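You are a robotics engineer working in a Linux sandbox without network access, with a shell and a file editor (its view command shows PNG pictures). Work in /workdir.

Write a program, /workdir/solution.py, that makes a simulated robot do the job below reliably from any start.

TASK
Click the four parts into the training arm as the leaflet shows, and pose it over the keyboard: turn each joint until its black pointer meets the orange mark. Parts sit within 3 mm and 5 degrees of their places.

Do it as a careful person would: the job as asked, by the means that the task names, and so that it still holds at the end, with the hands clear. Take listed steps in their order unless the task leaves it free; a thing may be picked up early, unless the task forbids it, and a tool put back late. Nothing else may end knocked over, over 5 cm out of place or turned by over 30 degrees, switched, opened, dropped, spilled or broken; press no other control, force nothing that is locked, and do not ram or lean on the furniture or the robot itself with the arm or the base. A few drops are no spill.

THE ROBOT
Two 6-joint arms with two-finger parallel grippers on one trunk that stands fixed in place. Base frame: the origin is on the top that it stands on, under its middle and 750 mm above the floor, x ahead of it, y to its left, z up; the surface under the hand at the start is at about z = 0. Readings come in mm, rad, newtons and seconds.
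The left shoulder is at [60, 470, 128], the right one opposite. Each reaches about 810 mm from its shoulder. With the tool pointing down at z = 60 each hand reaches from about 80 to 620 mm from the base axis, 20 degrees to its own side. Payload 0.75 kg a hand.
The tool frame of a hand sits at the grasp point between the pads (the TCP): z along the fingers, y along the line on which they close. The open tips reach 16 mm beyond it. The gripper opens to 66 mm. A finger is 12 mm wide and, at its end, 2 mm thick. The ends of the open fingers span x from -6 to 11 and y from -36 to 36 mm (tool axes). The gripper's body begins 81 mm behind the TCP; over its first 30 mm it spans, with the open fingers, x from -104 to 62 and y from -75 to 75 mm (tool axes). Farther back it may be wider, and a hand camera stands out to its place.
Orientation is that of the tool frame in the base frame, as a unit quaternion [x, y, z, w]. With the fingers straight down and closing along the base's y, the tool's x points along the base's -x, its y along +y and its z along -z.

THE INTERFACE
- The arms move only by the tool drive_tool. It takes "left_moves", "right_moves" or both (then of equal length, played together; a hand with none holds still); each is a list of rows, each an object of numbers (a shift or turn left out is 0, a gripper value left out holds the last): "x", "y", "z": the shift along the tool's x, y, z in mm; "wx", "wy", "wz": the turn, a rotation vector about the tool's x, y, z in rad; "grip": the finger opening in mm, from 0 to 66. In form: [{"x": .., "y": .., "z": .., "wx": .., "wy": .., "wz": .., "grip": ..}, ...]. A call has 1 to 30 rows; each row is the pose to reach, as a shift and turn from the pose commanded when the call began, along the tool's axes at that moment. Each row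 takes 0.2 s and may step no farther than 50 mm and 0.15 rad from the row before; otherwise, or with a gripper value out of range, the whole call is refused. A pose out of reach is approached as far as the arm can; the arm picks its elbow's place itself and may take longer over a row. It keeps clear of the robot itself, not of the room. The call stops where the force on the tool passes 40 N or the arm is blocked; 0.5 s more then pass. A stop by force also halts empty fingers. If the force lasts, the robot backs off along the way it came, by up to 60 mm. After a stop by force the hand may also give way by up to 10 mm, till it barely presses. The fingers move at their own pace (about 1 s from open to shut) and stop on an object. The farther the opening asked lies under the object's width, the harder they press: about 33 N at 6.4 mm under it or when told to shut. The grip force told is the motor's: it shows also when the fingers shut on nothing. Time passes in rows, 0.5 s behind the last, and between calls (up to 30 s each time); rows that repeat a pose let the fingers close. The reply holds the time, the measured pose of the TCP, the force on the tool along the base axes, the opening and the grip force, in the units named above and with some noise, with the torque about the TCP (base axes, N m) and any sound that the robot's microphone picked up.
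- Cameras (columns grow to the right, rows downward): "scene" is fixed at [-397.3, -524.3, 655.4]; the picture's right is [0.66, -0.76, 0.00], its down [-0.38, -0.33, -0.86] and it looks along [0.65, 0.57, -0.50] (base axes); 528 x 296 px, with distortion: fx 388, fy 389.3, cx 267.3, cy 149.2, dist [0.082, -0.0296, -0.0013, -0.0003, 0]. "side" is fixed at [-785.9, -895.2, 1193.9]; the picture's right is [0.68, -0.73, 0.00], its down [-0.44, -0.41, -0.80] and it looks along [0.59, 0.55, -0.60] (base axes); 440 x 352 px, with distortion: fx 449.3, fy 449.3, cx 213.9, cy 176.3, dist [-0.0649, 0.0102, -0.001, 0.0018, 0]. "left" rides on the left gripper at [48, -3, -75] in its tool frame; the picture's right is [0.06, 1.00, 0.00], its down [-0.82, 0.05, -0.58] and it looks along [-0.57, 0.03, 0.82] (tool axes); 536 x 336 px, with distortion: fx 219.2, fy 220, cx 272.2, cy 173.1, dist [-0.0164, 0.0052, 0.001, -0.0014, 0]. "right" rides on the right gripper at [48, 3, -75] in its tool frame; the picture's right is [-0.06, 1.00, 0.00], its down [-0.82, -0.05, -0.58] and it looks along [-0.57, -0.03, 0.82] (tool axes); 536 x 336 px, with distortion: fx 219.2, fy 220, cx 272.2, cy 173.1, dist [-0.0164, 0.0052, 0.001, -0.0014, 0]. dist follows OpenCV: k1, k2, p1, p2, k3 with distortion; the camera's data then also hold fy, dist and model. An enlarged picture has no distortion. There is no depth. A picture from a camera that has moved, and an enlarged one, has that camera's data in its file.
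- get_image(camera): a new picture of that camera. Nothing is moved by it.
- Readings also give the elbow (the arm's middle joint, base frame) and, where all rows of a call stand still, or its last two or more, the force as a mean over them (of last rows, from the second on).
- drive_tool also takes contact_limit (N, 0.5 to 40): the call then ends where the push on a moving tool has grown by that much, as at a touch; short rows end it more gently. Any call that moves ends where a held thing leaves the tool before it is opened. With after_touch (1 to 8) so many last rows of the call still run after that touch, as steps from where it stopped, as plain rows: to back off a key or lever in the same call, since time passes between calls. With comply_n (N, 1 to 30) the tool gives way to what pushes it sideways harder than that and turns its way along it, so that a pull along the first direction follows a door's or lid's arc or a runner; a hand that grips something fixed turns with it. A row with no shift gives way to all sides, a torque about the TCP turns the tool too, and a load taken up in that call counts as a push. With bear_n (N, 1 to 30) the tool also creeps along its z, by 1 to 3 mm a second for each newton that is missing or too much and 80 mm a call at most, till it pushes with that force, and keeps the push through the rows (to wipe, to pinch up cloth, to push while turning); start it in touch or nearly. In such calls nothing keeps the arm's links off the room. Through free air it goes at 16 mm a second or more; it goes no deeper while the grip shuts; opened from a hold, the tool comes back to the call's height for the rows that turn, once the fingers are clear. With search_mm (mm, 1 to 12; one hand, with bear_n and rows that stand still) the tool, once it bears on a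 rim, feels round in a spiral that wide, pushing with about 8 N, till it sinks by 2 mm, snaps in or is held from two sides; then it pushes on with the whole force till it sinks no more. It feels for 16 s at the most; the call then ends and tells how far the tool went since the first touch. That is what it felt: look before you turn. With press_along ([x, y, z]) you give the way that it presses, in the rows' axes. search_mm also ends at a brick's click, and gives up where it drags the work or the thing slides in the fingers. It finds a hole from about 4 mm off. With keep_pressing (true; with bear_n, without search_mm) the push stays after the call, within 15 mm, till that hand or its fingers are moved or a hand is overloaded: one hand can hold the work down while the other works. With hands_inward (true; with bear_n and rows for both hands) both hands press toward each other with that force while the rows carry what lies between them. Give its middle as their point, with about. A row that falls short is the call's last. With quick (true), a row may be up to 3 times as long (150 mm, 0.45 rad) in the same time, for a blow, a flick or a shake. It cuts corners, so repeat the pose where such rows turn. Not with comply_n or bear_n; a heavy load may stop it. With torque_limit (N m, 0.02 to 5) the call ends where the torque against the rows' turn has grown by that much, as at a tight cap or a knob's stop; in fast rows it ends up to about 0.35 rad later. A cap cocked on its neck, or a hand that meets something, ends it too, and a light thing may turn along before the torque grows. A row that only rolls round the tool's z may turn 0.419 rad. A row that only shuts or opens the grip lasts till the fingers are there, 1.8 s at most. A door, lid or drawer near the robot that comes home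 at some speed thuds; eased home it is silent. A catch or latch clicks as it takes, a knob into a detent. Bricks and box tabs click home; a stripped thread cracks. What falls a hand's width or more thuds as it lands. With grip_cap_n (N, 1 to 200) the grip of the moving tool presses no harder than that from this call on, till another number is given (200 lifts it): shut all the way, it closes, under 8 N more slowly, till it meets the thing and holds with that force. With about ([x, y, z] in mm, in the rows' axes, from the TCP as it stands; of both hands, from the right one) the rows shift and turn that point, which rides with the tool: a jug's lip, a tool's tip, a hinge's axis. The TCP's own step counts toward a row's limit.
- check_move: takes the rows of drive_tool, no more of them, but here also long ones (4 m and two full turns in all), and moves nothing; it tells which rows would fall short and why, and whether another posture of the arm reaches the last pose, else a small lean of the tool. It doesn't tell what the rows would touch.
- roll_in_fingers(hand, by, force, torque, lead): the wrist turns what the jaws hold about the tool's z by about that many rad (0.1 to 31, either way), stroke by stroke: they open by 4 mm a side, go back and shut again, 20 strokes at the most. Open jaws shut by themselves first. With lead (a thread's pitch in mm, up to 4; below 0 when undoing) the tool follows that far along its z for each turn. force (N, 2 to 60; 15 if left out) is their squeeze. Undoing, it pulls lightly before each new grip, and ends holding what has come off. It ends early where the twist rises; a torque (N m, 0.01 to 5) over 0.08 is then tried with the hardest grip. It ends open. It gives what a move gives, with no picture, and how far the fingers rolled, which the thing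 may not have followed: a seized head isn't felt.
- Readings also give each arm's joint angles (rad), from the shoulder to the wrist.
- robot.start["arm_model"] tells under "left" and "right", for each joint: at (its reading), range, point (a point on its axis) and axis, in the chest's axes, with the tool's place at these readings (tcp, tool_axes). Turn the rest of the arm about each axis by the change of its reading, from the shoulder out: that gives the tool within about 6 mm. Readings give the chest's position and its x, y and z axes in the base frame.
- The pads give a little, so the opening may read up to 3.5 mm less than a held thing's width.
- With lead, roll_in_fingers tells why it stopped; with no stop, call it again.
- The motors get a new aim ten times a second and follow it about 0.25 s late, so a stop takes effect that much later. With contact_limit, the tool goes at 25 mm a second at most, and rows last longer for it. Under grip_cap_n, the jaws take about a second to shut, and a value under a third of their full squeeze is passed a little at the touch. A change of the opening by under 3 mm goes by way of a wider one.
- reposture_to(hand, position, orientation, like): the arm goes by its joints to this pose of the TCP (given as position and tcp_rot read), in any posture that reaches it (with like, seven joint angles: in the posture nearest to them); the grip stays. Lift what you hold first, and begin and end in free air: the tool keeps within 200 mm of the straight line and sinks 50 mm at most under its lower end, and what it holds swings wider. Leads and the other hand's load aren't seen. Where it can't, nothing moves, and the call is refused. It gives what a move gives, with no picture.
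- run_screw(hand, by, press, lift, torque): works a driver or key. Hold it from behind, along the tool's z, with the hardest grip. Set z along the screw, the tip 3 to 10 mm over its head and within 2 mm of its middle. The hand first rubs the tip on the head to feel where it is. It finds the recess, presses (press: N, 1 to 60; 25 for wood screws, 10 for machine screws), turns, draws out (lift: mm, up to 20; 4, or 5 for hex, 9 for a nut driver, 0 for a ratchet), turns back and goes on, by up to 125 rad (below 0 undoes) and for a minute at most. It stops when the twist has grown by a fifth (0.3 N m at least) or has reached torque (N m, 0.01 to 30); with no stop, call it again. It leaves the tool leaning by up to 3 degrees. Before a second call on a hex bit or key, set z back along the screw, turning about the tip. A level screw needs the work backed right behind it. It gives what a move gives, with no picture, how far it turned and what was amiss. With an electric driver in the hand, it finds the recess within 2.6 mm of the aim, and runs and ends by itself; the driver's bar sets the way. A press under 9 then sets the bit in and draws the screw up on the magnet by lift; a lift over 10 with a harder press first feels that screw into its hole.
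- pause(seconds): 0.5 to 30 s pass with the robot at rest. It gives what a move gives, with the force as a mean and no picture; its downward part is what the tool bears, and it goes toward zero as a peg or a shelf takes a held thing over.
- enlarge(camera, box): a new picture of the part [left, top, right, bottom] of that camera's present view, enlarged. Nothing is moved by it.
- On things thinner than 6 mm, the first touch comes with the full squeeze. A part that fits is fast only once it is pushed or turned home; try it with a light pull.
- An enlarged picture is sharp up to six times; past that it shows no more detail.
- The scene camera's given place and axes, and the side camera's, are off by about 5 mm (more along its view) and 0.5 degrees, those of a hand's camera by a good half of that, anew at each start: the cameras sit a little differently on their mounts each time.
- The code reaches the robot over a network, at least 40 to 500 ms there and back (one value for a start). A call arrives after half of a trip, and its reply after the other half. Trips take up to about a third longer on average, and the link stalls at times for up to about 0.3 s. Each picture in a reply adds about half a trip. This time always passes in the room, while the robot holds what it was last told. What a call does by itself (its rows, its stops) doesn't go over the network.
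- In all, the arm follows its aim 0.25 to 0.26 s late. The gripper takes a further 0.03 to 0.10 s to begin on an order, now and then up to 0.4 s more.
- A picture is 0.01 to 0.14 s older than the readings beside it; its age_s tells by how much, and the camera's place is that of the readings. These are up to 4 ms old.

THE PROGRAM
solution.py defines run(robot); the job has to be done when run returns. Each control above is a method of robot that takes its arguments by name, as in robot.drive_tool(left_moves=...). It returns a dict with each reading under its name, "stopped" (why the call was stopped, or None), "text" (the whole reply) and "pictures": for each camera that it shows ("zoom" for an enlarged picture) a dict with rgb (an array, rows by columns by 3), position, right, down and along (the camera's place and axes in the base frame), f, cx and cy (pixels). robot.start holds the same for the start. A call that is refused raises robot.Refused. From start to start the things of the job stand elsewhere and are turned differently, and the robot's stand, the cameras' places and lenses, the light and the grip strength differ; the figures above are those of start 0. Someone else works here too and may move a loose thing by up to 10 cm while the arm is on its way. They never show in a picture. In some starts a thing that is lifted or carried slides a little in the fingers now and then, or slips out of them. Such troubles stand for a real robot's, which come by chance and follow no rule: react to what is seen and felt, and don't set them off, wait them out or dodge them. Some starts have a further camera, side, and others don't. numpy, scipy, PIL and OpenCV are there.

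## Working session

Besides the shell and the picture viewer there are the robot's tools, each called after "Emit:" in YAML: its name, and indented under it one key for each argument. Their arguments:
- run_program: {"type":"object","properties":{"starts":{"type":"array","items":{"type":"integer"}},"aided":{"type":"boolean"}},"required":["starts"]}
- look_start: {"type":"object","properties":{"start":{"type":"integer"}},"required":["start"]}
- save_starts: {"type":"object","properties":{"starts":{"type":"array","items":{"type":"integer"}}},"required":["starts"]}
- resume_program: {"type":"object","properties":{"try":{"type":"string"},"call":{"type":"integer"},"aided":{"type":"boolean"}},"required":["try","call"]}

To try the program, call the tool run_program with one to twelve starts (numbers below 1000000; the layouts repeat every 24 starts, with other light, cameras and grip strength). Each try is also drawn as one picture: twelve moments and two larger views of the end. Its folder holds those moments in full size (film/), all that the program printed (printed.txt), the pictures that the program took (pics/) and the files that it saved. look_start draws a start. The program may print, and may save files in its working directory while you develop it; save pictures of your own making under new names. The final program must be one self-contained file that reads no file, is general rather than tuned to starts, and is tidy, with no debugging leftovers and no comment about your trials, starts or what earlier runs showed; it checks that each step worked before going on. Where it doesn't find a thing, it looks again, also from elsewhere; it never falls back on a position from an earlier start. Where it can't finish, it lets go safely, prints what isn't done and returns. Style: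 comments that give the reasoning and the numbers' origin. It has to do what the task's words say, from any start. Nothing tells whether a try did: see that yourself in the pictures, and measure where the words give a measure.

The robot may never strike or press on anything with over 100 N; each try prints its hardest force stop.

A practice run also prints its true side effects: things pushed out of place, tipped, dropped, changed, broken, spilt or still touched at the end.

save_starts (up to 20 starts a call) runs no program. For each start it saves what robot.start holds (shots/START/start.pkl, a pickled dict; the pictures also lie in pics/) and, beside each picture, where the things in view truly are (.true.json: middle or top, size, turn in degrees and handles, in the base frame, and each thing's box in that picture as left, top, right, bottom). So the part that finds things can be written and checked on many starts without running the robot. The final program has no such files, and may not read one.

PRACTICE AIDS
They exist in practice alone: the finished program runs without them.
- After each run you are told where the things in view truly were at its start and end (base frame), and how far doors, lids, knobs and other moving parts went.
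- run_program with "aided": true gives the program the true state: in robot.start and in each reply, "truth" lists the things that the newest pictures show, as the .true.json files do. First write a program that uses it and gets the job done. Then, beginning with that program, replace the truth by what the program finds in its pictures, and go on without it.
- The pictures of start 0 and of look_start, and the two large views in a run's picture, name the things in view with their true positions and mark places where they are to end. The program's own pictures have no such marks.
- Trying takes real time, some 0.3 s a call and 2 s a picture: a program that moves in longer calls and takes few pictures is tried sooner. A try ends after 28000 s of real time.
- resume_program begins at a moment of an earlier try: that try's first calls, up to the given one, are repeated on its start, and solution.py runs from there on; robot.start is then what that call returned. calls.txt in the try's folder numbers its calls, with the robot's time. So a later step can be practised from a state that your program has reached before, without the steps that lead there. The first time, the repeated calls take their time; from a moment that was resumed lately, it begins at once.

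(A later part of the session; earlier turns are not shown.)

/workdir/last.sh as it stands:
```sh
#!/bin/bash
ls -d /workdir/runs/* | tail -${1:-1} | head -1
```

Emit:
run_program:
  starts: [0]
  aided: true

```text
start 0: the program ran to its end; ended at 1058 s after 472 calls; force stops 0; side effects: none; picture: runs/038_start0/film.png
truly, at the start (base frame, mm): battery pack middle [152.0, -51.0, 18.0], turned -7.0 degrees; radio receiver middle [282.0, 144.0, 25.0], turned 177.0 degrees; signal lamp middle [366.0, 90.0, 16.0], turned 40.0 degrees; stylus middle [307.0, 53.0, 63.0], turned 2.0 degrees; usb stick middle [372.0, -192.0, 154.0], turned -177.0 degrees; training arm elbow middle [192.0, 274.0, 166.0], turned to 45.0 degrees (shut -75.0, open 45.0); training arm wrist middle [192.0, 348.0, 145.0], turned to -45.0 degrees (shut -75.0, open 75.0); training arm shoulder middle [192.0, 210.0, 196.0], turned to 0.0 degrees (shut -30.0, open 75.0); left mouse button middle [322.0, -44.0, 23.0], slid to -0.0 (shut 0.0, open 1.0); scroll wheel middle [325.0, -59.0, 22.0], turned to -0.0 degrees (shut 0.0, open 360.0); right mouse button middle [318.0, -73.0, 23.0], slid to -0.0 (shut 0.0, open 1.0); disc tray middle [451.0, -214.0, 262.0], slid to 0.0 (shut 0.0, open 130.0); mouse middle [295.0, -55.0, 18.0], turned -98.0 degrees; keypad point key middle [469.0, 21.0, 20.0], slid to -0.0 (shut 0.0, open 4.0); keypad enter key middle [479.0, 2.0, 21.0], slid to -0.0 (shut 0.0, open 4.0); keypad zero key middle [468.0, 49.0, 20.0], slid to -0.0 (shut 0.0, open 4.0)
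truly, at the end (base frame, mm): battery pack middle [120.0, 246.0, 32.0], turned 90.0 degrees; radio receiver middle [120.0, 168.0, 39.0], turned 89.0 degrees; signal lamp middle [465.0, 283.0, 145.0], turned 15.0 degrees; stylus middle [492.0, 290.0, 122.0], turned 115.0 degrees; training arm elbow middle [385.0, 262.0, 139.0], turned to -44.5 degrees (shut -75.0, open 45.0); training arm leaflet middle [265.0, -285.0, 115.0], turned -90.0 degrees; training arm wrist middle [464.0, 283.0, 129.0], turned to -14.8 degrees (shut -75.0, open 75.0); training arm shoulder middle [273.0, 232.0, 147.0], turned to 60.6 degrees (shut -30.0, open 75.0); eject button middle [388.0, -222.0, 255.0], slid to -0.0 (shut 0.0, open 1.0); usb stick middle [330.0, -441.0, 8.0], turned -22.0 degrees; disc tray middle [451.0, -214.0, 262.0], slid to 0.0 (shut 0.0, open 130.0); blank disc middle [275.0, -550.0, 10.0], turned -90.0 degrees; disc holder middle [275.0, -550.0, 10.0], turned -90.0 degrees; monitor screen middle [697.0, 251.0, 215.0], turned to 10.4 degrees (shut -5.0, open 22.0); space key middle [462.0, 290.0, 20.0], slid to -0.0 (shut 0.0, open 4.0); left alt key middle [461.0, 356.0, 20.0], slid to -0.0 (shut 0.0, open 4.0)
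truly, parts that move: training arm elbow turns from -75 (shut) to 45 (open) degrees: 45 at the start, -44.9 to 45 on the way, -44.5 at the end; training arm wrist turns from -75 (shut) to 75 (open) degrees: -45 at the start, -45.3 to -14.8 on the way, -14.8 at the end; training arm shoulder turns from -30 (shut) to 75 (open) degrees: 0 at the start, 0 to 60.6 on the way, 60.6 at the end; left mouse button slides from 0 (shut) to 1 (open) mm: -0 at the start, -0 to -0 on the way, -0 at the end; scroll wheel turns from 0 (shut) to 360 (open) degrees: -0 at the start, -0 to -0 on the way, -0 at the end; right mouse button slides from 0 (shut) to 1 (open) mm: -0 at the start, -0 to -0 on the way, -0 at the end; disc tray slides from 0 (shut) to 130 (open) mm: 0 at the start, 0 to 0 on the way, 0 at the end; keypad point key slides from 0 (shut) to 4 (open) mm: -0 at the start, -0 to -0 on the way, -0 at the end
```

```bash
cd /workdir && sed -n '/^plan/,$p' $(./last.sh)/log.txt | grep -v "f... \(identify\|check_hold\)" | cut -c1-150
```

```text
plan(radio) c84-84 t236 -> (67, None) hand [146.3  10.4  96.2] y89.7 t144.7 g65.8
  f031 pick 0.95 [0.16, -0.46, -0.16, -0.29, 0.03, -0.04] [31]
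check_hold() c100-101 t265 -> None [-3.8  0.1 32.5] y90.0 t165.0
pick(radio, 67) c84-101 t265 -> True hand [274.6 141.7  87.4] y86.6 t163.4 g29.0
check_hold() c103-104 t272 -> None [-2.8  0.9 32.7] y89.1 t165.2
   ** t282.1 heard: snap
   ** t282.1 stopped stopped in row 3 (left hand): it sank and bears again, or is held from two sides; the commanded pose is now the measured one
release() c109-111 t286 -> None hand [109.7 171.4  77.7] y-1.4 t164.9 g38.8
press_in(radio, [0. 0. 0.] y180.0 t0.0) c101-111 t286 -> None hand [109.7 171.4  77.7] y-1.4 t164.9 g38.8
  f036 inspect 0.59 [-0.05, 0.31, 0.22, -0.09, 0.1, -0.85] [34, 35]
  f037 inspect 0.27 [-0.45, -0.39, 1.76, 18.25, 2.95, -1.37] [34, 35]
inspect(radio) c111-117 t301 -> 0.22 hand [104.8 129.4 111.9] y-104.9 t148.8 g65.9
click_in(radio) c84-117 t301 -> None hand [104.8 129.4 111.9] y-104.9 t148.8 g65.9
plan(battery) c117-117 t301 -> (65, None) hand [104.8 129.4 111.9] y-104.9 t148.8 g65.9
  f038 pick 0.62 [-0.27, 1.63, -0.17, 0.56, -0.08, -0.2] [36]
pick(battery, 65) c117-121 t311 -> False hand [146.9 -45.8  75.9] y-96.8 t160.4 g61.5
identify(battery, [145.  -51.7  17.5]) c121-129 t336 -> True [144.8 -51.5   0.1] y172.8 t0.3 | pack [152.0, -51.0, 18.0][-7.0, 0]
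plan(battery) c129-129 t336 -> (65, None) hand [148.8  11.   98. ] y90.3 t145.4 g65.5
  f046 pick 0.60 [-0.16, 1.3, -0.55, 0.7, -0.08, 0.01] [40]
pick(battery, 65) c129-134 t350 -> False hand [146.  -46.1  77.8] y-96.8 t160.3 g62.0
identify(battery, [144.9 -51.5  18.1]) c134-142 t372 -> True [144.7 -51.5  -0.2] y172.7 t0.1 | pack [152.0, -51.0, 18.0][-7.0, 0]
plan(battery) c142-142 t372 -> (65, None) hand [147.9   9.9  97.7] y90.4 t145.0 g65.8
  f054 pick 0.49 [0.09, 1.28, -0.4, 0.52, -0.07, -0.01] [44]
pick(battery, 65) c142-146 t384 -> False hand [145.3 -47.5  78.9] y-97.0 t159.9 g61.9
identify(battery, [144.7 -51.5  17.8]) c146-154 t406 -> True [144.6 -51.8  -0.5] y172.8 t0.1 | pack [152.0, -51.0, 18.0][-7.0, 0]
plan(battery) c154-154 t406 -> (65, None) hand [142.6  10.5  96.6] y89.7 t145.0 g66.0
  f062 pick 0.54 [-0.06, 1.16, -0.09, -0.01, -0.0, -0.15] [48]
pick(battery, 65) c154-159 t421 -> False hand [145.2 -43.9  74.4] y-96.8 t160.7 g61.9
identify(battery, [144.6 -51.8  17.5]) c159-167 t443 -> True [144.6 -51.5   0.1] y172.8 t0.1 | pack [152.0, -51.0, 18.0][-7.0, 0]
plan(battery) c167-167 t443 -> (65, None) hand [148.9   8.5 104.8] y90.1 t143.9 g66.0
  f070 pick 0.52 [-0.02, 1.06, -0.52, -0.05, 0.01, -0.03] [52]
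pick(battery, 65) c167-173 t459 -> False hand [145.1 -43.3  75. ] y-97.0 t160.6 g62.0
identify(battery, [144.7 -51.5  18.1]) c173-181 t482 -> True [144.8 -51.6  -0.5] y172.8 t0.2 | pack [152.0, -51.0, 18.0][-7.0, 0]
plan(battery) c181-181 t482 -> (65, None) hand [148.9  10.4  96.8] y90.6 t145.2 g65.9
  f078 pick 0.61 [0.04, 1.4, -0.21, 0.77, -0.1, -0.12] [56]
check_hold() c196-197 t513 -> None [-3.3 -0.3 29.9] y90.0 t160.3
pick(battery, 65) c181-197 t513 -> True hand [144.2 -39.1  78.6] y-97.5 t163.0 g49.1
check_hold() c200-201 t526 -> None [-3.1 -0.  29.4] y89.9 t160.3
   ** t539.5 heard: snap
   ** t539.5 stopped stopped in row 3 (left hand): it sank and bears again, or is held from two sides; the commanded pose is now the measured one
release() c204-206 t543 -> None hand [105.7 248.3  83.6] y-0.1 t159.3 g59.4
press_in(battery, [0. 0. 0.] y180.0 t0.0) c197-206 t543 -> None hand [105.7 248.3  83.6] y-0.1 t159.3 g59.4
  f083 inspect 0.55 [0.01, 0.26, 0.66, -0.36, -1.73, 0.12] [59, 60]
  f084 inspect 0.55 [0.77, 1.75, -3.74, -0.36, 10.2, 0.08] [59, 60]
inspect(battery) c206-211 t557 -> 0.68 hand [ 92.2 213.9 109. ] y-121.2 t148.7 g65.9
click_in(battery) c117-211 t557 -> None hand [ 92.2 213.9 109. ] y-121.2 t148.7 g65.9
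   ** t577.3 heard: click, click, click, click
   ** t578.5 heard: click
swing(.., [ 15.   -0.2  45.1 -44.5]) c211-227 t588 -> None hand [272.3 233.6 192.2] y-165.7 t168.6 g54.1
  f085 fit_angles 0.69 [14.83, 0.78, 44.99, -44.01] [61, 62]
see_arm() c227-232 t601 -> None [ 14.8   0.8  45.  -44. ] | elbow [45.0] wrist [-44.8] shoulder [0.4] leaflet [265.0, -285.0, 115.0][-90.0, 0] turret 
   ** t617.8 heard: click, click, click, click
   ** t619.8 heard: click, click
swing(.., [ 15.   60.  -14.2 -44. ]) c232-248 t630 -> None hand [388.4 268.2 124.8] y-163.7 t167.6 g54.0
  f086 fit_angles 0.69 [15.05, 60.66, -15.3, -44.23] [63, 64]
see_arm() c248-254 t643 -> None [ 15.   60.7 -15.3 -44.2] | elbow [-15.2] wrist [-45.0] shoulder [60.5] leaflet [265.0, -285.0, 115.0][-90.0, 0] turre
   ** t657.1 heard: click
   ** t658.9 heard: click
swing(.., [ 15.   60.  -45.  -44.2]) c254-264 t664 -> None hand [393.5 267.8 184. ] y-164.7 t160.8 g54.4
  f087 fit_angles 0.78 [14.99, 59.32, -43.31, -44.63] [65, 66]
see_arm() c264-269 t673 -> None [ 15.   59.3 -43.3 -44.6] | elbow [-44.3] wrist [-44.7] shoulder [59.7] leaflet [265.0, -285.0, 115.0][-90.0, 0] turre
swing(.., [ 15.   60.  -45.  -44.6]) c269-283 t696 -> None hand [411.  271.8 191.1] y-165.0 t179.8 g53.9
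  f088 fit_angles 0.75 [14.98, 59.99, -44.58, -44.64] [67, 68]
see_arm() c283-288 t706 -> None [ 15.   60.  -44.6 -44.6] | elbow [-44.9] wrist [-44.8] shoulder [60.0] leaflet [265.0, -285.0, 115.0][-90.0, 0] turre
   ** t726.6 heard: click
   ** t730.3 heard: click
swing(.., [ 15.  60. -45. -15.]) c288-301 t734 -> None hand [470.8 339.8 136.2] y-0.0 t89.3 g33.4
  f089 fit_angles 0.75 [15.02, 59.66, -44.22, -15.17] [69, 70]
see_arm() c301-307 t748 -> None [ 15.   59.7 -44.2 -15.2] | elbow [-44.8] wrist [-15.7] shoulder [59.8] leaflet [265.0, -285.0, 115.0][-90.0, 0] turre
plan(signal) c307-307 t748 -> (504, None) hand [293.8 288.3 299.3] y164.8 t154.0 g66.2
  f090 pick 0.82 [0.13, -0.32, 0.1, 0.1, -0.08, 0.0] [71]
check_hold() c322-323 t777 -> None [ 2.9 -0.1 26.8] y-90.5 t179.2
pick(signal, 504) c307-323 t777 -> True hand [354.3  91.   74.9] y37.3 t178.0 g17.9
  f093 see_end 0.97 [-0.38, -0.05, -0.24, -0.0, -0.69, 0.22] [73, 74]
check_hold() c327-328 t782 -> None [ 2.9 -0.1 26.9] y-90.9 t179.3
  f096 see_end 0.89 [0.02, -0.31, 0.6, -0.01, -0.08, -0.02] [76]
  f097 see_end 0.89 [-0.05, 0.05, 0.01, -0.01, -0.08, 0.01] [77]
  f098 see_end 0.92 [-0.02, -0.02, 0.05, -0.0, 0.0, -0.04] [78]
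  f099 see_end 0.89 [0.1, -0.07, 0.13, 0.01, 0.06, 0.03] [79]
   miss [-0.27, 0.04, -2.84]
release() c342-344 t806 -> None hand [454.6 281.8 197.9] y13.8 t179.6 g27.9
drop_in(signal, [0. 0. 0.] y90.0 t0.0) c323-344 t806 -> None hand [454.6 281.8 197.9] y13.8 t179.6 g27.9
  f100 see_end 0.81 [0.59, 0.24, 0.97, -0.03, 1.4, -0.16] [80, 81]
  f101 inspect 0.83 [-0.1, 0.07, -0.04, 0.93, -1.49, 0.03] [80, 81]
  f102 inspect 0.83 [2.13, 0.56, 0.39, 4.13, -12.8, 0.04] [80, 81]
inspect(signal) c344-349 t817 -> -0.03 hand [420.6 283.3 224. ] y-179.7 t150.3 g65.8
  f103 see_end 0.98 [-0.48, -0.33, -1.69, -0.01, -1.09, 0.34] [82]
   ** t847.7 heard: snap
press_home(signal, -0.03) c349-367 t850 -> None hand [455.4 283.6 211.4] y14.8 t179.6 g0.1
  f104 see_end 0.82 [0.32, 0.22, -0.51, -0.03, 0.82, -0.26] [83, 84]
  f105 inspect 0.82 [-0.2, 0.01, -0.69, 0.32, -0.6, 0.03] [83, 84]
  f106 inspect 0.81 [2.05, -0.54, -0.28, -2.56, -11.68, 0.04] [83, 84]
inspect(signal) c367-371 t860 -> -0.69 hand [419.1 282.5 229.5] y-179.4 t148.9 g66.0
click_in(signal) c307-371 t860 -> None hand [419.1 282.5 229.5] y-179.4 t148.9 g66.0
  f107 fit_angles 0.74 [14.94, 60.09, -44.31, -15.21] [85, 86]
see_arm() c371-376 t871 -> None [ 14.9  60.1 -44.3 -15.2] | elbow [-44.8] wrist [-15.6] shoulder [60.1] leaflet [265.0, -285.0, 115.0][-90.0, 0] turre
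plan(stylus) c376-376 t871 -> (360, None) hand [413.8 356.9 300.4] y74.9 t153.8 g66.0
  f108 pick 1.00 [-0.04, 0.62, -0.1, 0.01, -0.07, -0.01] [87]
check_hold() c394-395 t913 -> None [ 3.5 -0.5 78.5] y-120.3 t179.2
pick(stylus, 360) c376-395 t913 -> True hand [301.2  57.9 159. ] y-96.3 t178.2 g13.9
  f111 see_end 0.94 [-0.7, 0.17, -0.54, -0.0, -0.58, 0.36] [89, 90]
check_hold() c402-403 t931 -> None [ 3.5 -0.2 78.7] y-120.2 t179.2
  f114 see_end 1.00 [0.0, -0.18, 0.15, -0.0, -0.1, -0.01] [92]
  f115 see_end 0.98 [0.27, 0.11, -0.4, -0.0, -0.06, 0.16] [93]
  f116 see_end 0.98 [-0.27, -0.24, 0.03, 0.02, 0.18, -0.07] [94]
  f117 see_end 0.98 [0.02, -0.06, -0.39, 0.0, 0.08, 0.01] [95]
  f118 see_end 0.96 [-0.1, -0.75, -0.04, 0.01, 0.23, -0.14] [96]
  f119 see_end 0.95 [0.15, -0.04, -0.92, -0.0, 0.21, -0.08] [97]
  f120 see_end 0.94 [0.09, -0.15, -0.79, 0.04, 0.17, -0.15] [98]
   miss [0.87, 0.29, -51.79]
release() c439-441 t990 -> None hand [478.5 286.4 193.5] y15.1 t179.4 g23.8
drop_in(stylus, [0. 0. 0.] y120.0 t0.0) c395-441 t990 -> None hand [478.5 286.4 193.5] y15.1 t179.4 g23.8
  f121 see_end 0.77 [0.58, -0.59, 0.44, 0.07, 0.97, -0.07] [99, 100]
  f122 inspect 0.88 [-0.19, -0.38, 2.06, 0.14, -0.51, 0.01] [99, 100]
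  f123 inspect 0.55 [-0.74, 5.31, 3.8, -3.4, -1.52, 0.03] [99, 100]
inspect(stylus) c441-447 t1005 -> 2.06 hand [468.5 211.8 184.4] y74.0 t120.4 g65.9
  f124 see_end 0.99 [-0.44, 0.87, -0.93, -0.01, 0.21, 0.18] [101]
   ** t1027.6 heard: snap
press_home(stylus, 2.06) c447-461 t1030 -> None hand [482.2 288.3 213.4] y14.7 t180.0 g0.3
  f125 see_end 0.81 [0.49, -1.14, 0.25, 0.07, 0.02, 0.0] [102, 103]
  f126 inspect 0.91 [-0.25, -0.07, 0.68, 0.15, -0.37, 0.11] [102, 103]
  f127 inspect 0.57 [-0.27, 3.25, 2.35, 0.94, 3.21, 0.04] [102, 103]
inspect(stylus) c461-467 t1045 -> 0.68 hand [469.2 210.9 183.8] y75.4 t120.7 g66.1
click_in(stylus) c376-467 t1045 -> None hand [469.2 210.9 183.8] y75.4 t120.7 g66.1
  f128 fit_angles 0.67 [14.73, 60.34, -43.8, -14.55] [104, 105]
see_arm() c467-472 t1058 -> None [ 14.7  60.3 -43.8 -14.5] | elbow [-44.5] wrist [-14.8] shoulder [60.6] leaflet [265.0, -285.0, 115.0][-90.0, 0] turr
Done.
real 836 s pack [120.0, 246.0, 32.0][90.0, 2] receiver [120.0, 168.0, 39.0][89.0, 0] lamp [465.0, 283.0, 145.0][15.0, 1] stylus [492.0, 290.0, 122.0][
```

```bash
cd /workdir && ls && wc -l src/*.py dev.py && cat mk.sh && cat src/10_geom.py src/20_arm.py
```

```text
a1.py
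a2.py
a3.py
a4.py
a5.py
ana.py
b1.py
b2.py
b3.py
b4.py
b5.py
b6.py
b7.py
b8.py
c1.py
c2.py
c3.py
cal.pkl
cal2.pkl
dev.py
dev_old.py
e1.py
e10.py
e11.py
e12.py
e13.py
e14.py
e15.py
e16.py
e17.py
e2.py
e20.py
e21.py
e3.py
e4.py
e5.py
e6.py
e7.py
e8.py
e9.py
err.pkl
kin.py
last.sh
lay.py
meas.pkl
mk.sh
mont.py
ob.py
ov.py
pics
runs
shots
solution.py
src
start0
t.py
tools_sum.py
v
vl.py
xlib.py
   69 src/10_geom.py
  136 src/20_arm.py
  279 src/25_vision.py
   84 src/30_things.py
   69 src/35_parts.py
  131 src/50_hand.py
  342 src/60_bench.py
  338 src/70_job.py
   19 src/90_run.py
  104 dev.py
 1571 total
#!/bin/bash
cd /workdir; cat src/*.py dev.py $1 > solution.py
from copy import copy
from itertools import product

import cv2
import numpy as np
from scipy.optimize import least_squares
from scipy.spatial import ConvexHull
from scipy.spatial.transform import Rotation

inv, norm = np.linalg.inv, np.linalg.norm


class Stuck(Exception):
    """A step that can't be done or can't be confirmed."""


# ---------------------------------------------------------------------------------------------
# Geometry. Poses are 4 x 4 matrices, lengths are mm.
# ---------------------------------------------------------------------------------------------

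def frame(axes=np.eye(3), origin=(0, 0, 0)):
    T = np.eye(4)
    T[:3, :3], T[:3, 3] = axes, origin
    return T


def shift(x=0., y=0., z=0.):
    return frame(origin=(x, y, z))


def turn(axis, degrees):
    c, s = np.cos(np.radians(degrees)), np.sin(np.radians(degrees))
    i, j = {"x": (1, 2), "y": (2, 0), "z": (0, 1)}[axis]
    T = np.eye(4)
    T[i, i], T[i, j], T[j, i], T[j, j] = c, -s, s, c
    return T


def screw(six):
    """The pose for a shift and a rotation vector (rad)."""
    return frame(cv2.Rodrigues(np.array(six[3:], float))[0], six[:3])


def unscrew(T):
    return np.r_[T[:3, 3], Rotation.from_matrix(T[:3, :3]).as_rotvec()]


def apply(T, points):
    return np.asarray(points, float) @ T[:3, :3].T + T[:3, 3]


def between(A, B, share):
    return A @ screw(unscrew(inv(A) @ B) * share)


def apart(A, B):
    """How far two poses are from each other: mm and degrees."""
    d = unscrew(inv(A) @ B)
    return norm(d[:3]), np.degrees(norm(d[3:]))


def heading(T):
    return np.degrees(np.arctan2(T[1, 0], T[0, 0]))


def pointing(point, yaw, lean=0.):
    """A tool pose, fingers down. The camera is on the side that `yaw` points away from; a positive
    lean swings it over the fingertips (at 30 degrees it looks straight down on them)."""
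    return shift(*point) @ turn("z", yaw) @ turn("y", 180 + lean)


# ---------------------------------------------------------------------------------------------
# The robot's arms: kinematics, and their bulk as a set of balls.
# Joint order: heading of the arm, shoulder, elbow, forearm roll, wrist bend, tool roll.
# ---------------------------------------------------------------------------------------------

UPPER_ARM, FOREARM, WRIST_TO_TCP = 305.9, 300., 200.    # from robot.start["arm_model"]
CRANK = np.arctan2(60, 300)                             # the upper arm is bent forward by 60 mm
# The joints' ranges, less room for the error of the readings. The wrist stays bent, away from
# its singular pose, and the elbow stays short of straight.
JOINT_LOW = np.array([-2.9, -1.7, .42, -2.9, .3, -2.93])
JOINT_HIGH = np.array([2.9, 1.15, 2.9, 2.9, 2.1, 2.93])
TIP = np.array([2.5, 0, 16])                            # between the fingertips, in tool axes
FLANGE = np.array([[0, 0, 1.], [0, 1, 0], [-1, 0, 0]])  # tool axes in the last link's axes


def forward(joints, shoulder):
    """Tool poses, elbows and wrists for rows of joint angles; `shoulder` is the pose of the arm's root."""
    q = np.atleast_2d(joints)
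    out = np.c_[np.cos(q[:, 0]), np.sin(q[:, 0]), np.zeros(len(q))]
    lean = (q[:, 1] + CRANK)[:, None]
    elbow = UPPER_ARM * (np.sin(lean) * out + np.cos(lean) * [0, 0, 1])
    fore = Rotation.from_euler("ZY", np.c_[q[:, 0], q[:, 1] + q[:, 2] - np.pi / 2]).as_matrix()
    wrist = elbow + FOREARM * fore[:, :, 0]
    T = np.tile(np.eye(4), (len(q), 1, 1))
    T[:, :3, :3] = fore @ Rotation.from_euler("XYX", q[:, 3:]).as_matrix() @ FLANGE
    T[:, :3, 3] = wrist + WRIST_TO_TCP * T[:, :3, 2]
    return shoulder @ T, apply(shoulder, elbow), apply(shoulder, wrist)


def inverse(poses, shoulder):
    """Joint angles, elbow up, for tool poses. Out of reach, the arm comes out straight."""
    T = inv(shoulder) @ np.reshape(poses, (-1, 4, 4))
    d = T[:, :3, 3] - WRIST_TO_TCP * T[:, :3, 2]
    head, flat = np.arctan2(d[:, 1], d[:, 0]), np.hypot(d[:, 0], d[:, 1])
    far = np.clip(norm(d, axis=1), 20, UPPER_ARM + FOREARM)
    spread = (UPPER_ARM ** 2 + far ** 2 - FOREARM ** 2) / (2 * UPPER_ARM * far)
    lean = np.arctan2(flat, d[:, 2]) - np.arccos(np.clip(spread, -1, 1))
    dip = np.arctan2(UPPER_ARM * np.cos(lean) - d[:, 2], flat - UPPER_ARM * np.sin(lean))
    fore = Rotation.from_euler("ZY", np.c_[head, dip]).as_matrix()
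    G = fore.transpose(0, 2, 1) @ T[:, :3, :3] @ FLANGE.T
    return np.c_[head, lean - CRANK, dip - lean + CRANK + np.pi / 2,
                 np.arctan2(G[:, 1, 0], -G[:, 2, 0]), np.arccos(np.clip(G[:, 0, 0], -1, 1)),
                 np.arctan2(G[:, 0, 1], G[:, 0, 2])]


def in_range(joints):
    return np.all((joints > JOINT_LOW) & (joints < JOINT_HIGH), axis=-1)


def gripper_balls(opening):
    """Rows of x, y, z, radius in tool axes. A finger is a V that widens by 0.3 mm a side and
    thickens by 0.47 mm for each mm from its tip. The other balls are 4 mm fatter than the part."""
    balls = []
    for side in (-1, 1):
        for back in (3, 9, 17, 27, 40, 56, 74):
            r = min(1.5 + .235 * back, 15)
            for edge in (-1, 1):
                balls.append((2.5 + edge * max(5 + .3 * back - r, 3), side * (opening / 2 + r - .5), 16 - back, r))
        balls += [(x, side * y, -97, 25) for x in (-7, 7) for y in (20, 42, 62)]    # the rail
    balls += [(40, 0, -90, 15), (57, 0, -86, 18),                                   # the camera
              (-48, 0, -135, 22), (-86, 0, -131, 33),                               # its bracket
              (-5, 0, -135, 34), (0, 0, -168, 34), (0, 0, -200, 36)]                # the motors
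    return np.array(balls, float)


class Solid:
    """A box, or with `drum` a cylinder along its y, that the arms keep clear of."""

    def __init__(self, name, pose, low, high, drum=False):
        low, high = np.array(low, float), np.array(high, float)
        self.name, self.drum, self.half = name, drum, (high - low) / 2
        self.pose = pose @ shift(*(low + high) / 2)

    def distance(self, points):
        local = np.abs((points - self.pose[:3, 3]) @ self.pose[:3, :3])
        if self.drum:
            local[..., 0], local[..., 2] = np.hypot(local[..., 0], local[..., 2]), 0
        over = local - self.half
        return norm(np.maximum(over, 0), axis=-1) + np.minimum(over.max(axis=-1), 0)


def clearance(joints, shoulder, tool_balls, solids):
    """For each row of joint angles, the gap between the arm and the nearest solid."""
    T, elbow, wrist = forward(joints, shoulder)
    tool = tool_balls[:, :3] @ T[:, :3, :3].transpose(0, 2, 1) + T[:, None, :3, 3]
    along = np.linspace(0, 1, 8)[:-1, None]
    links = [a[:, None] + along * (b - a)[:, None] for a, b in ((shoulder[None, :3, 3], elbow), (elbow, wrist))]
    points = np.concatenate([tool] + links, axis=1)
    radii = np.r_[tool_balls[:, 3], [34] * 7, 40, [34] * 6]
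    return np.min([(solid.distance(points) - radii).min(axis=1) for solid in solids], axis=0)


JOINT_REACH = np.array([450, 450, 400, 200, 220, 110.])     # mm of the hand's way for one rad


def joint_line(a, b, step):
    count = int(norm((b - a) * JOINT_REACH) / step) + 1
    return a + np.linspace(0, 1, count + 1)[1:, None] * (b - a)


def find_way(start, goal, gap_of, rng):
    """Corners of a free way in joint space, by two growing trees. It keeps 25 mm from everything,
    or less if it must; near its ends it keeps what those have."""
    ends = np.array([start, goal])
    end_gaps = gap_of(ends) - 2

    def free(a, b, margin):
        q = joint_line(a, b, 12)
        way = norm((q[:, None] - ends) * JOINT_REACH, axis=2)
        return np.all(gap_of(q) >= np.minimum(margin, (end_gaps + .08 * way).min(axis=1)))

    for margin in (25, 15, 8):
        if free(start, goal, margin):
            return [start, goal]
        trees = [[[start]], [[goal]]]
        for tries in range(500):
            grow, other = trees[tries % 2], trees[1 - tries % 2]
            aim = start + rng.random() * (goal - start) + rng.normal(size=6) * [.3, .4, .4, .3, .4, .6]
            aim = np.clip(aim, JOINT_LOW, JOINT_HIGH)
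            stem = min(grow, key=lambda way: norm((way[-1] - aim) * JOINT_REACH))
            aim = stem[-1] + (aim - stem[-1]) * min(1, 160 / norm((aim - stem[-1]) * JOINT_REACH))
            if not free(stem[-1], aim, margin):
                continue
            grow.append(stem + [aim])
            meet = min(other, key=lambda way: norm((way[-1] - aim) * JOINT_REACH))
            if free(aim, meet[-1], margin):
                way = (grow[-1] + meet[::-1])[::-1 if tries % 2 else 1]
                corners = [way[0]]
                while len(way) > 1:
                    skip = next(k for k in range(len(way) - 1, 0, -1) if k == 1 or free(way[0], way[k], margin))
                    way = way[skip:]
                    corners.append(way[0])
                return corners
    return None
```

```bash
cd /workdir && cat src/25_vision.py
```

```text
# ---------------------------------------------------------------------------------------------
# Seeing. A thing is a list of convex shapes; its pose is found by laying their outlines on the
# edges in one picture or several.
# ---------------------------------------------------------------------------------------------

def ramp(value, zero, one):
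    return np.clip((value - zero) / (one - zero), 0, 1)


def likeness(rgb, colour):
    """How much pixels look like a colour of the kit, 0 to 1. Log ratios of the channels stay the
    same in light and shade: (red, blue) against green is about (.35, -.2) for the desk, (1.5, 0)
    for red, (.7, -1) for orange, (.2, -1.4) for yellow, (-.8, -.7) for green, (.4, .65) for purple."""
    log = np.log(rgb + 10.)
    red, blue = log[..., 0] - log[..., 1], log[..., 2] - log[..., 1]
    if colour == "bright":
        return ramp(log[..., 2], 2.3, 5.6)
    if colour == "any":
        return np.ones_like(red)
    if colour == "red":
        return ramp(red, .75, 1.1)
    if colour == "orange":
        return ramp(red, .4, .55) * ramp(blue, -.45, -.7)
    if colour == "yellow":
        return ramp(blue, -.65, -.95) * ramp(red, .55, .42)
    if colour == "green":
        return ramp(red, -.2, -.45) * ramp(blue, -.1, -.25)
    if colour == "purple":
        return ramp(blue, .12, .35) * ramp(red, -.05, .1)
    plain = ramp(red, .3, .15) * ramp(red, -.3, -.15) * ramp(blue, .3, .15) * ramp(blue, -.7, -.45)
    if colour == "white":
        return plain * ramp(rgb[..., 1], 40, 255)
    if colour == "black":
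        return .5 * plain * ramp(rgb[..., 1], 170, 10) + .5 * ramp(log[..., 0], 5.2, 3.)
    return plain


def block(low, high, bevel=0.):
    """The corners of a box, with rounded edges if there is a bevel."""
    corners = np.array(np.meshgrid(*zip(np.add(low, bevel), np.subtract(high, bevel)))).reshape(3, -1).T
    if not bevel:
        return corners
    outward = np.array(np.meshgrid((0, 1), (0, 1), (0, 1))).reshape(3, -1).T[1:]
    outward = outward / norm(outward, axis=1, keepdims=True)
    return np.vstack([c + bevel * outward * np.sign(c - corners.mean(axis=0)) for c in corners])


def lathe(*rings):
    """Points of a round body about z, from pairs of radius and height."""
    a = np.linspace(0, 2 * np.pi, 36, endpoint=False)
    return np.vstack([np.c_[r * np.cos(a), r * np.sin(a), np.full(36, z)] for r, z in rings])


class Shape:
    """The hull of some points. Its outline is sought where it has a colour: that colour lies
    inside the outline, or round it for a `hole`. A flat shape hides nothing."""

    def __init__(self, points, colour=None, hole=False):
        self.points, self.colour, self.hole = np.array(points, float), colour, hole
        self.planes = None
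        if np.linalg.matrix_rank(self.points - self.points[0], 1e-3) == 3:
            self.planes = np.unique(ConvexHull(self.points).equations.round(5), axis=0)

    def hides(self, eye, points):
        if self.planes is None:
            return np.zeros(len(points), bool)
        outside = points @ self.planes[:, :3].T + self.planes[:, 3] + .25   # what lies on it shows
        rate = (eye - points) @ self.planes[:, :3].T + 1e-9
        cross = -outside / rate
        return np.where(rate < 0, cross, 0).max(axis=1) < np.where(rate > 0, cross, 1).min(axis=1)


class Picture:
    """An enlarged picture of a hand's camera, with the readings that belong to it."""

    def __init__(self, shot, hand):
        self.rgb = cv2.GaussianBlur(shot["rgb"].astype(np.float32), (0, 0), .7)
        self.f, self.centre = shot["f"], np.array([shot["cx"], shot["cy"]])
        self.size = np.array(self.rgb.shape[1::-1])
        self.hand, self.readings, self.opening = hand, hand.joints - hand.offsets, hand.opening
        self.riders = [(finger_shapes(hand.opening), np.eye(4))]        # in tool axes
        if hand.part:
            self.riders.append((unsought(hand.part.shapes), hand.hold))

    @property
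    def camera(self):
        return forward(self.readings + self.hand.offsets, self.hand.shoulder)[0][0] @ self.hand.mount

    def facing(self, things):
        """Things (pairs of shapes and pose) in the camera's frame, and what rides on the hand."""
        return [(shapes, back @ pose) for group, back in ((things, inv(self.camera)), (self.riders, inv(self.hand.mount)))
                for shapes, pose in group]

    def project(self, points):
        """Pixels of points in the camera's frame."""
        return self.centre + self.f * points[..., :2] / np.maximum(points[..., 2:], 1)

    def shows(self, pixels, border=4):
        return np.all((pixels > border) & (pixels < self.size - 1 - border), axis=-1)

    def sample(self, pixels):
        """Colours at a table of pixels."""
        u, v = np.float32(pixels).transpose(2, 0, 1)
        return cv2.remap(self.rgb, u, v, cv2.INTER_LINEAR, borderMode=cv2.BORDER_REPLICATE)

    def outline(self, shape, pose, step=4.):
        """Points along a shape's outline, in its own frame, and the way out in the picture."""
        seen = apply(pose, shape.points)
        if seen[:, 2].min() < 5:
            return np.zeros((0, 3)), np.zeros((0, 2))
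        pixels = self.project(seen)
        a = cv2.convexHull(np.float32(pixels), returnPoints=False).ravel()
        b = np.roll(a, -1)
        side = pixels[b] - pixels[a]
        length = norm(side, axis=1) + 1e-9
        ends = np.cumsum(length)
        way = np.arange(step / 2, ends[-1], step)
        k = np.searchsorted(ends, way)
        back = ((ends[k] - way) / length[k])[:, None]
        out = side[k, ::-1] * [1, -1] / length[k, None]
        return back * shape.points[a[k]] + (1 - back) * shape.points[b[k]], -out if shape.hole else out

    def colour_at(self, points, colour, hiding=()):
        """How much points of the room look like a colour, and which of them show."""
        seen = apply(inv(self.camera), points).reshape(-1, 3)
        shown = self.visible(seen, self.facing(hiding))
        u, v = np.int32(np.round(self.project(seen[shown]))).T
        like = np.zeros(len(seen))
        like[shown] = likeness(self.rgb[v, u], colour)
        return like.reshape(np.shape(points)[:-1]), shown.reshape(np.shape(points)[:-1])

    def visible(self, points, things, but=None):
        """Which points (camera's frame) show, among things given as pairs of shapes and pose."""
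        shown = self.shows(self.project(points))
        for shapes, pose in things:
            back = inv(pose)
            for shape in shapes:
                if shape is not but and shown.any():
                    shown[shown] = ~shape.hides(back[:3, 3], apply(back, points[shown]))
        return shown

    def edges(self, pixels, out, colour, reach):
        """For each pixel, how far along `out` the colour ends, and how clear that edge is."""
        steps = np.arange(-reach - 4, reach + 4.1, .5)
        rgb = self.sample(pixels[:, None] + steps[:, None] * out[:, None])
        like, root = likeness(rgb, colour), np.sqrt(rgb)
        slope = norm(root[:, 6:-10] - root[:, 10:-6], axis=2)
        change = .3 if colour == "any" else np.maximum(like[:, 3:-13] - like[:, 13:-3], 0)
        score = np.sqrt(change) * slope / (slope + 1.5)
        rows = np.arange(len(pixels))[:, None]
        best = np.argmax(score * np.exp(-.3 * (steps[8:-8] / reach) ** 2), axis=1)[:, None]
        # The edge lies where the two colours are mixed half and half.
        near = rgb[rows, best + np.arange(2, 15)]
        jump = near[:, :2].mean(axis=1) - near[:, -2:].mean(axis=1)
        fall = np.maximum(np.einsum("nsc,nc->ns", near[:, :-1] - near[:, 1:], jump), 0) ** 2 + 1e-9
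        fine = fall @ np.arange(-2.75, 2.8, .5) / fall.sum(axis=1)
        return steps[8 + best[:, 0]] + fine, ramp(score[rows, best][:, 0], .05, .3)


def fit(scene, start, spread, reaches=(12, 6, 3, 2), centre=None):
    """The numbers for which scene(numbers), a list of pictures with their things (shapes, and pose
    in the camera's frame), matches best. `spread` says how far they may lie from `centre` (the
    start, if there is none). Gives the numbers and the share of the outlines that was found."""
    x, spread = np.array(start, float), np.array(spread, float)
    centre = x.copy() if centre is None else np.array(centre, float)
    share = 0.
    for reach in reaches:
        found = []
        for i, (picture, things) in enumerate(scene(x)):
            for j, (shapes, pose) in enumerate(things):
                for shape in (shape for shape in shapes if shape.colour):
                    points, out = picture.outline(shape, pose)
                    shown = picture.visible(apply(pose, points), things, shape)
                    if shown.any():
                        points, out = points[shown], out[shown]
                        pixels = picture.project(apply(pose, points))
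                        way, clear = picture.edges(pixels, out, shape.colour, reach)
                        found.append((i, j, points, out, pixels + way[:, None] * out, clear))
        if not found:
            return x, 0.

        def misses(x):
            views = scene(x)
            return np.concatenate([np.sum((views[i][0].project(apply(views[i][1][j][1], points)) - edge) * out, axis=1)
                                   for i, j, points, out, edge, _ in found])

        clear = np.concatenate([f[-1] for f in found])
        miss, scale = misses(x), max(reach / 4, .6)
        slopes = np.array([misses(x + d) - miss for d in np.diag(spread * 1e-3)]).T * 1e3
        step = np.zeros(len(x))
        for sweep in range(6):
            # Neighbouring edge points err together, so ten of them count as one of half a pixel.
            weight = clear / (1 + ((miss + slopes @ step) / (scale * (1 + 4 * .4 ** sweep))) ** 2) / (7 * scale ** 2)
            step = -np.linalg.solve(slopes.T * weight @ slopes + np.eye(len(x)),
                                    slopes.T @ (weight * miss) + (x - centre) / spread)
        x = x + step * spread
        share = np.mean(clear * (np.abs(misses(x)) < 1.5))
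    return x, share


def unsought(shapes):
    """The same shapes, only to hide others."""
    shapes = [copy(shape) for shape in shapes]
    for shape in shapes:
        shape.colour = None
    return shapes


CELL = 3.       # mm, of the maps of the desk


def desk_map(pictures, hiding, height, measure):
    """A level over the desk as the pictures show it: the cells' places, the mean of measure(rgb)
    over the pictures in which no `hiding` thing (shapes and pose) is in the way, and their number."""
    cells = np.stack(np.meshgrid(np.arange(-90, 640, CELL), np.arange(-330, 560, CELL), height, indexing="ij"),
                     axis=-1)[:, :, 0]
    total, count = np.zeros((2,) + cells.shape[:2], np.float32)
    for picture in pictures:
        seen = apply(inv(picture.camera), cells)
        shown = picture.visible(seen.reshape(-1, 3), picture.facing(hiding)).reshape(count.shape)
        if shown.any():
            total[shown] += measure(picture.sample(picture.project(seen))[shown])
            count += shown
    return cells, total / np.maximum(count, 1), count


def find_slab(cells, evidence, half, yaws):
    """Where a rectangle lies on a map of evidence for (above 0) and against it: pose and merit."""
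    steps = np.arange(-60, 61) * CELL
    around = np.stack(np.meshgrid(steps, steps, 0, indexing="ij"), axis=-1)[:, :, 0]
    best = None, -np.inf
    for yaw in yaws:
        beyond = (np.abs(apply(turn("z", -yaw), around)[..., :2]) - half).max(axis=-1)
        stencil = np.float32(beyond < -3) - ((beyond > 3) & (beyond < 25))
        merit = cv2.filter2D(np.float32(evidence), -1, stencil, borderType=cv2.BORDER_CONSTANT)
        merit /= np.abs(stencil).sum()
        if merit.max() > best[1]:
            best = shift(*cells.reshape(-1, 3)[merit.argmax(), :2]) @ turn("z", yaw), merit.max()
    return best


def stencils(picture, shapes, pose, scale):
    """How a thing would show (pose in the camera's frame) in the picture scaled down: a mask for
    each colour, one for the thing with a rim round it, and where their corner lies."""
    eye = inv(pose)[:3, 3]
    outlines = [picture.project(apply(pose, shape.points)) * scale for shape in shapes]
    corner = np.floor(np.vstack(outlines).min(axis=0)) - 7
    canvas = np.zeros(np.int32(np.vstack(outlines).max(axis=0) - corner + 8)[::-1], np.uint8)
    middles = [shape.points.mean(axis=0) for shape in shapes]
    for k in sorted(range(len(shapes)), key=lambda k: (shapes[k].planes is None, -norm(middles[k] - eye))):
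        if shapes[k].planes is not None or not shapes[0].hides(eye, middles[k][None])[0]:
            cv2.fillConvexPoly(canvas, cv2.convexHull(np.int32((outlines[k] - corner) * 8)), k + 1, shift=3)
    masks = {colour: np.float32(np.isin(canvas, [k + 1 for k, s in enumerate(shapes) if s.colour == colour]))
             for colour in {shape.colour for shape in shapes} - {None, "any"}}
    return masks, cv2.dilate(canvas, np.ones((11, 11))) > 0, corner


def match(pictures, shapes, poses, middle, shifts):
    """Of these poses, each with any of these shifts, the one whose colours the pictures bear out
    best. The bright colours count threefold: shadows and other things are black too."""
    merit = np.zeros((len(poses), len(shifts)))
    for picture in pictures:
        back = inv(picture.camera)
        scale = min(1., apply(back @ poses[0], middle)[2] / picture.f)     # a pixel to the mm
        rgb = cv2.resize(picture.rgb, None, fx=scale, fy=scale, interpolation=cv2.INTER_AREA)
        likes = {shape.colour: np.float32(likeness(rgb, shape.colour)) for shape in shapes}
        for k, pose in enumerate(poses):
            masks, window, corner = stencils(picture, shapes, back @ pose, scale)
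            at = picture.project(apply(back, apply(pose, middle) + np.r_[[[0, 0, 0]], shifts])) * scale
            u, v = np.int32(np.round(at[1:] - at[0] + corner)).T + np.array(window.shape[::-1])[:, None] // 2
            inside = (u >= 0) & (u < rgb.shape[1]) & (v >= 0) & (v < rgb.shape[0])
            for colour, mask in masks.items():
                stencil = np.float32((mask - mask[window].mean()) * window)
                answer = cv2.filter2D(likes[colour], -1, stencil / (norm(stencil) + 1e-6))[v[inside], u[inside]]
                merit[k, inside] += answer * np.abs(answer) * (1 if colour == "black" else 3)
    k, j = np.unravel_index(merit.argmax(), merit.shape)
    return shift(*shifts[j]) @ poses[k]
```

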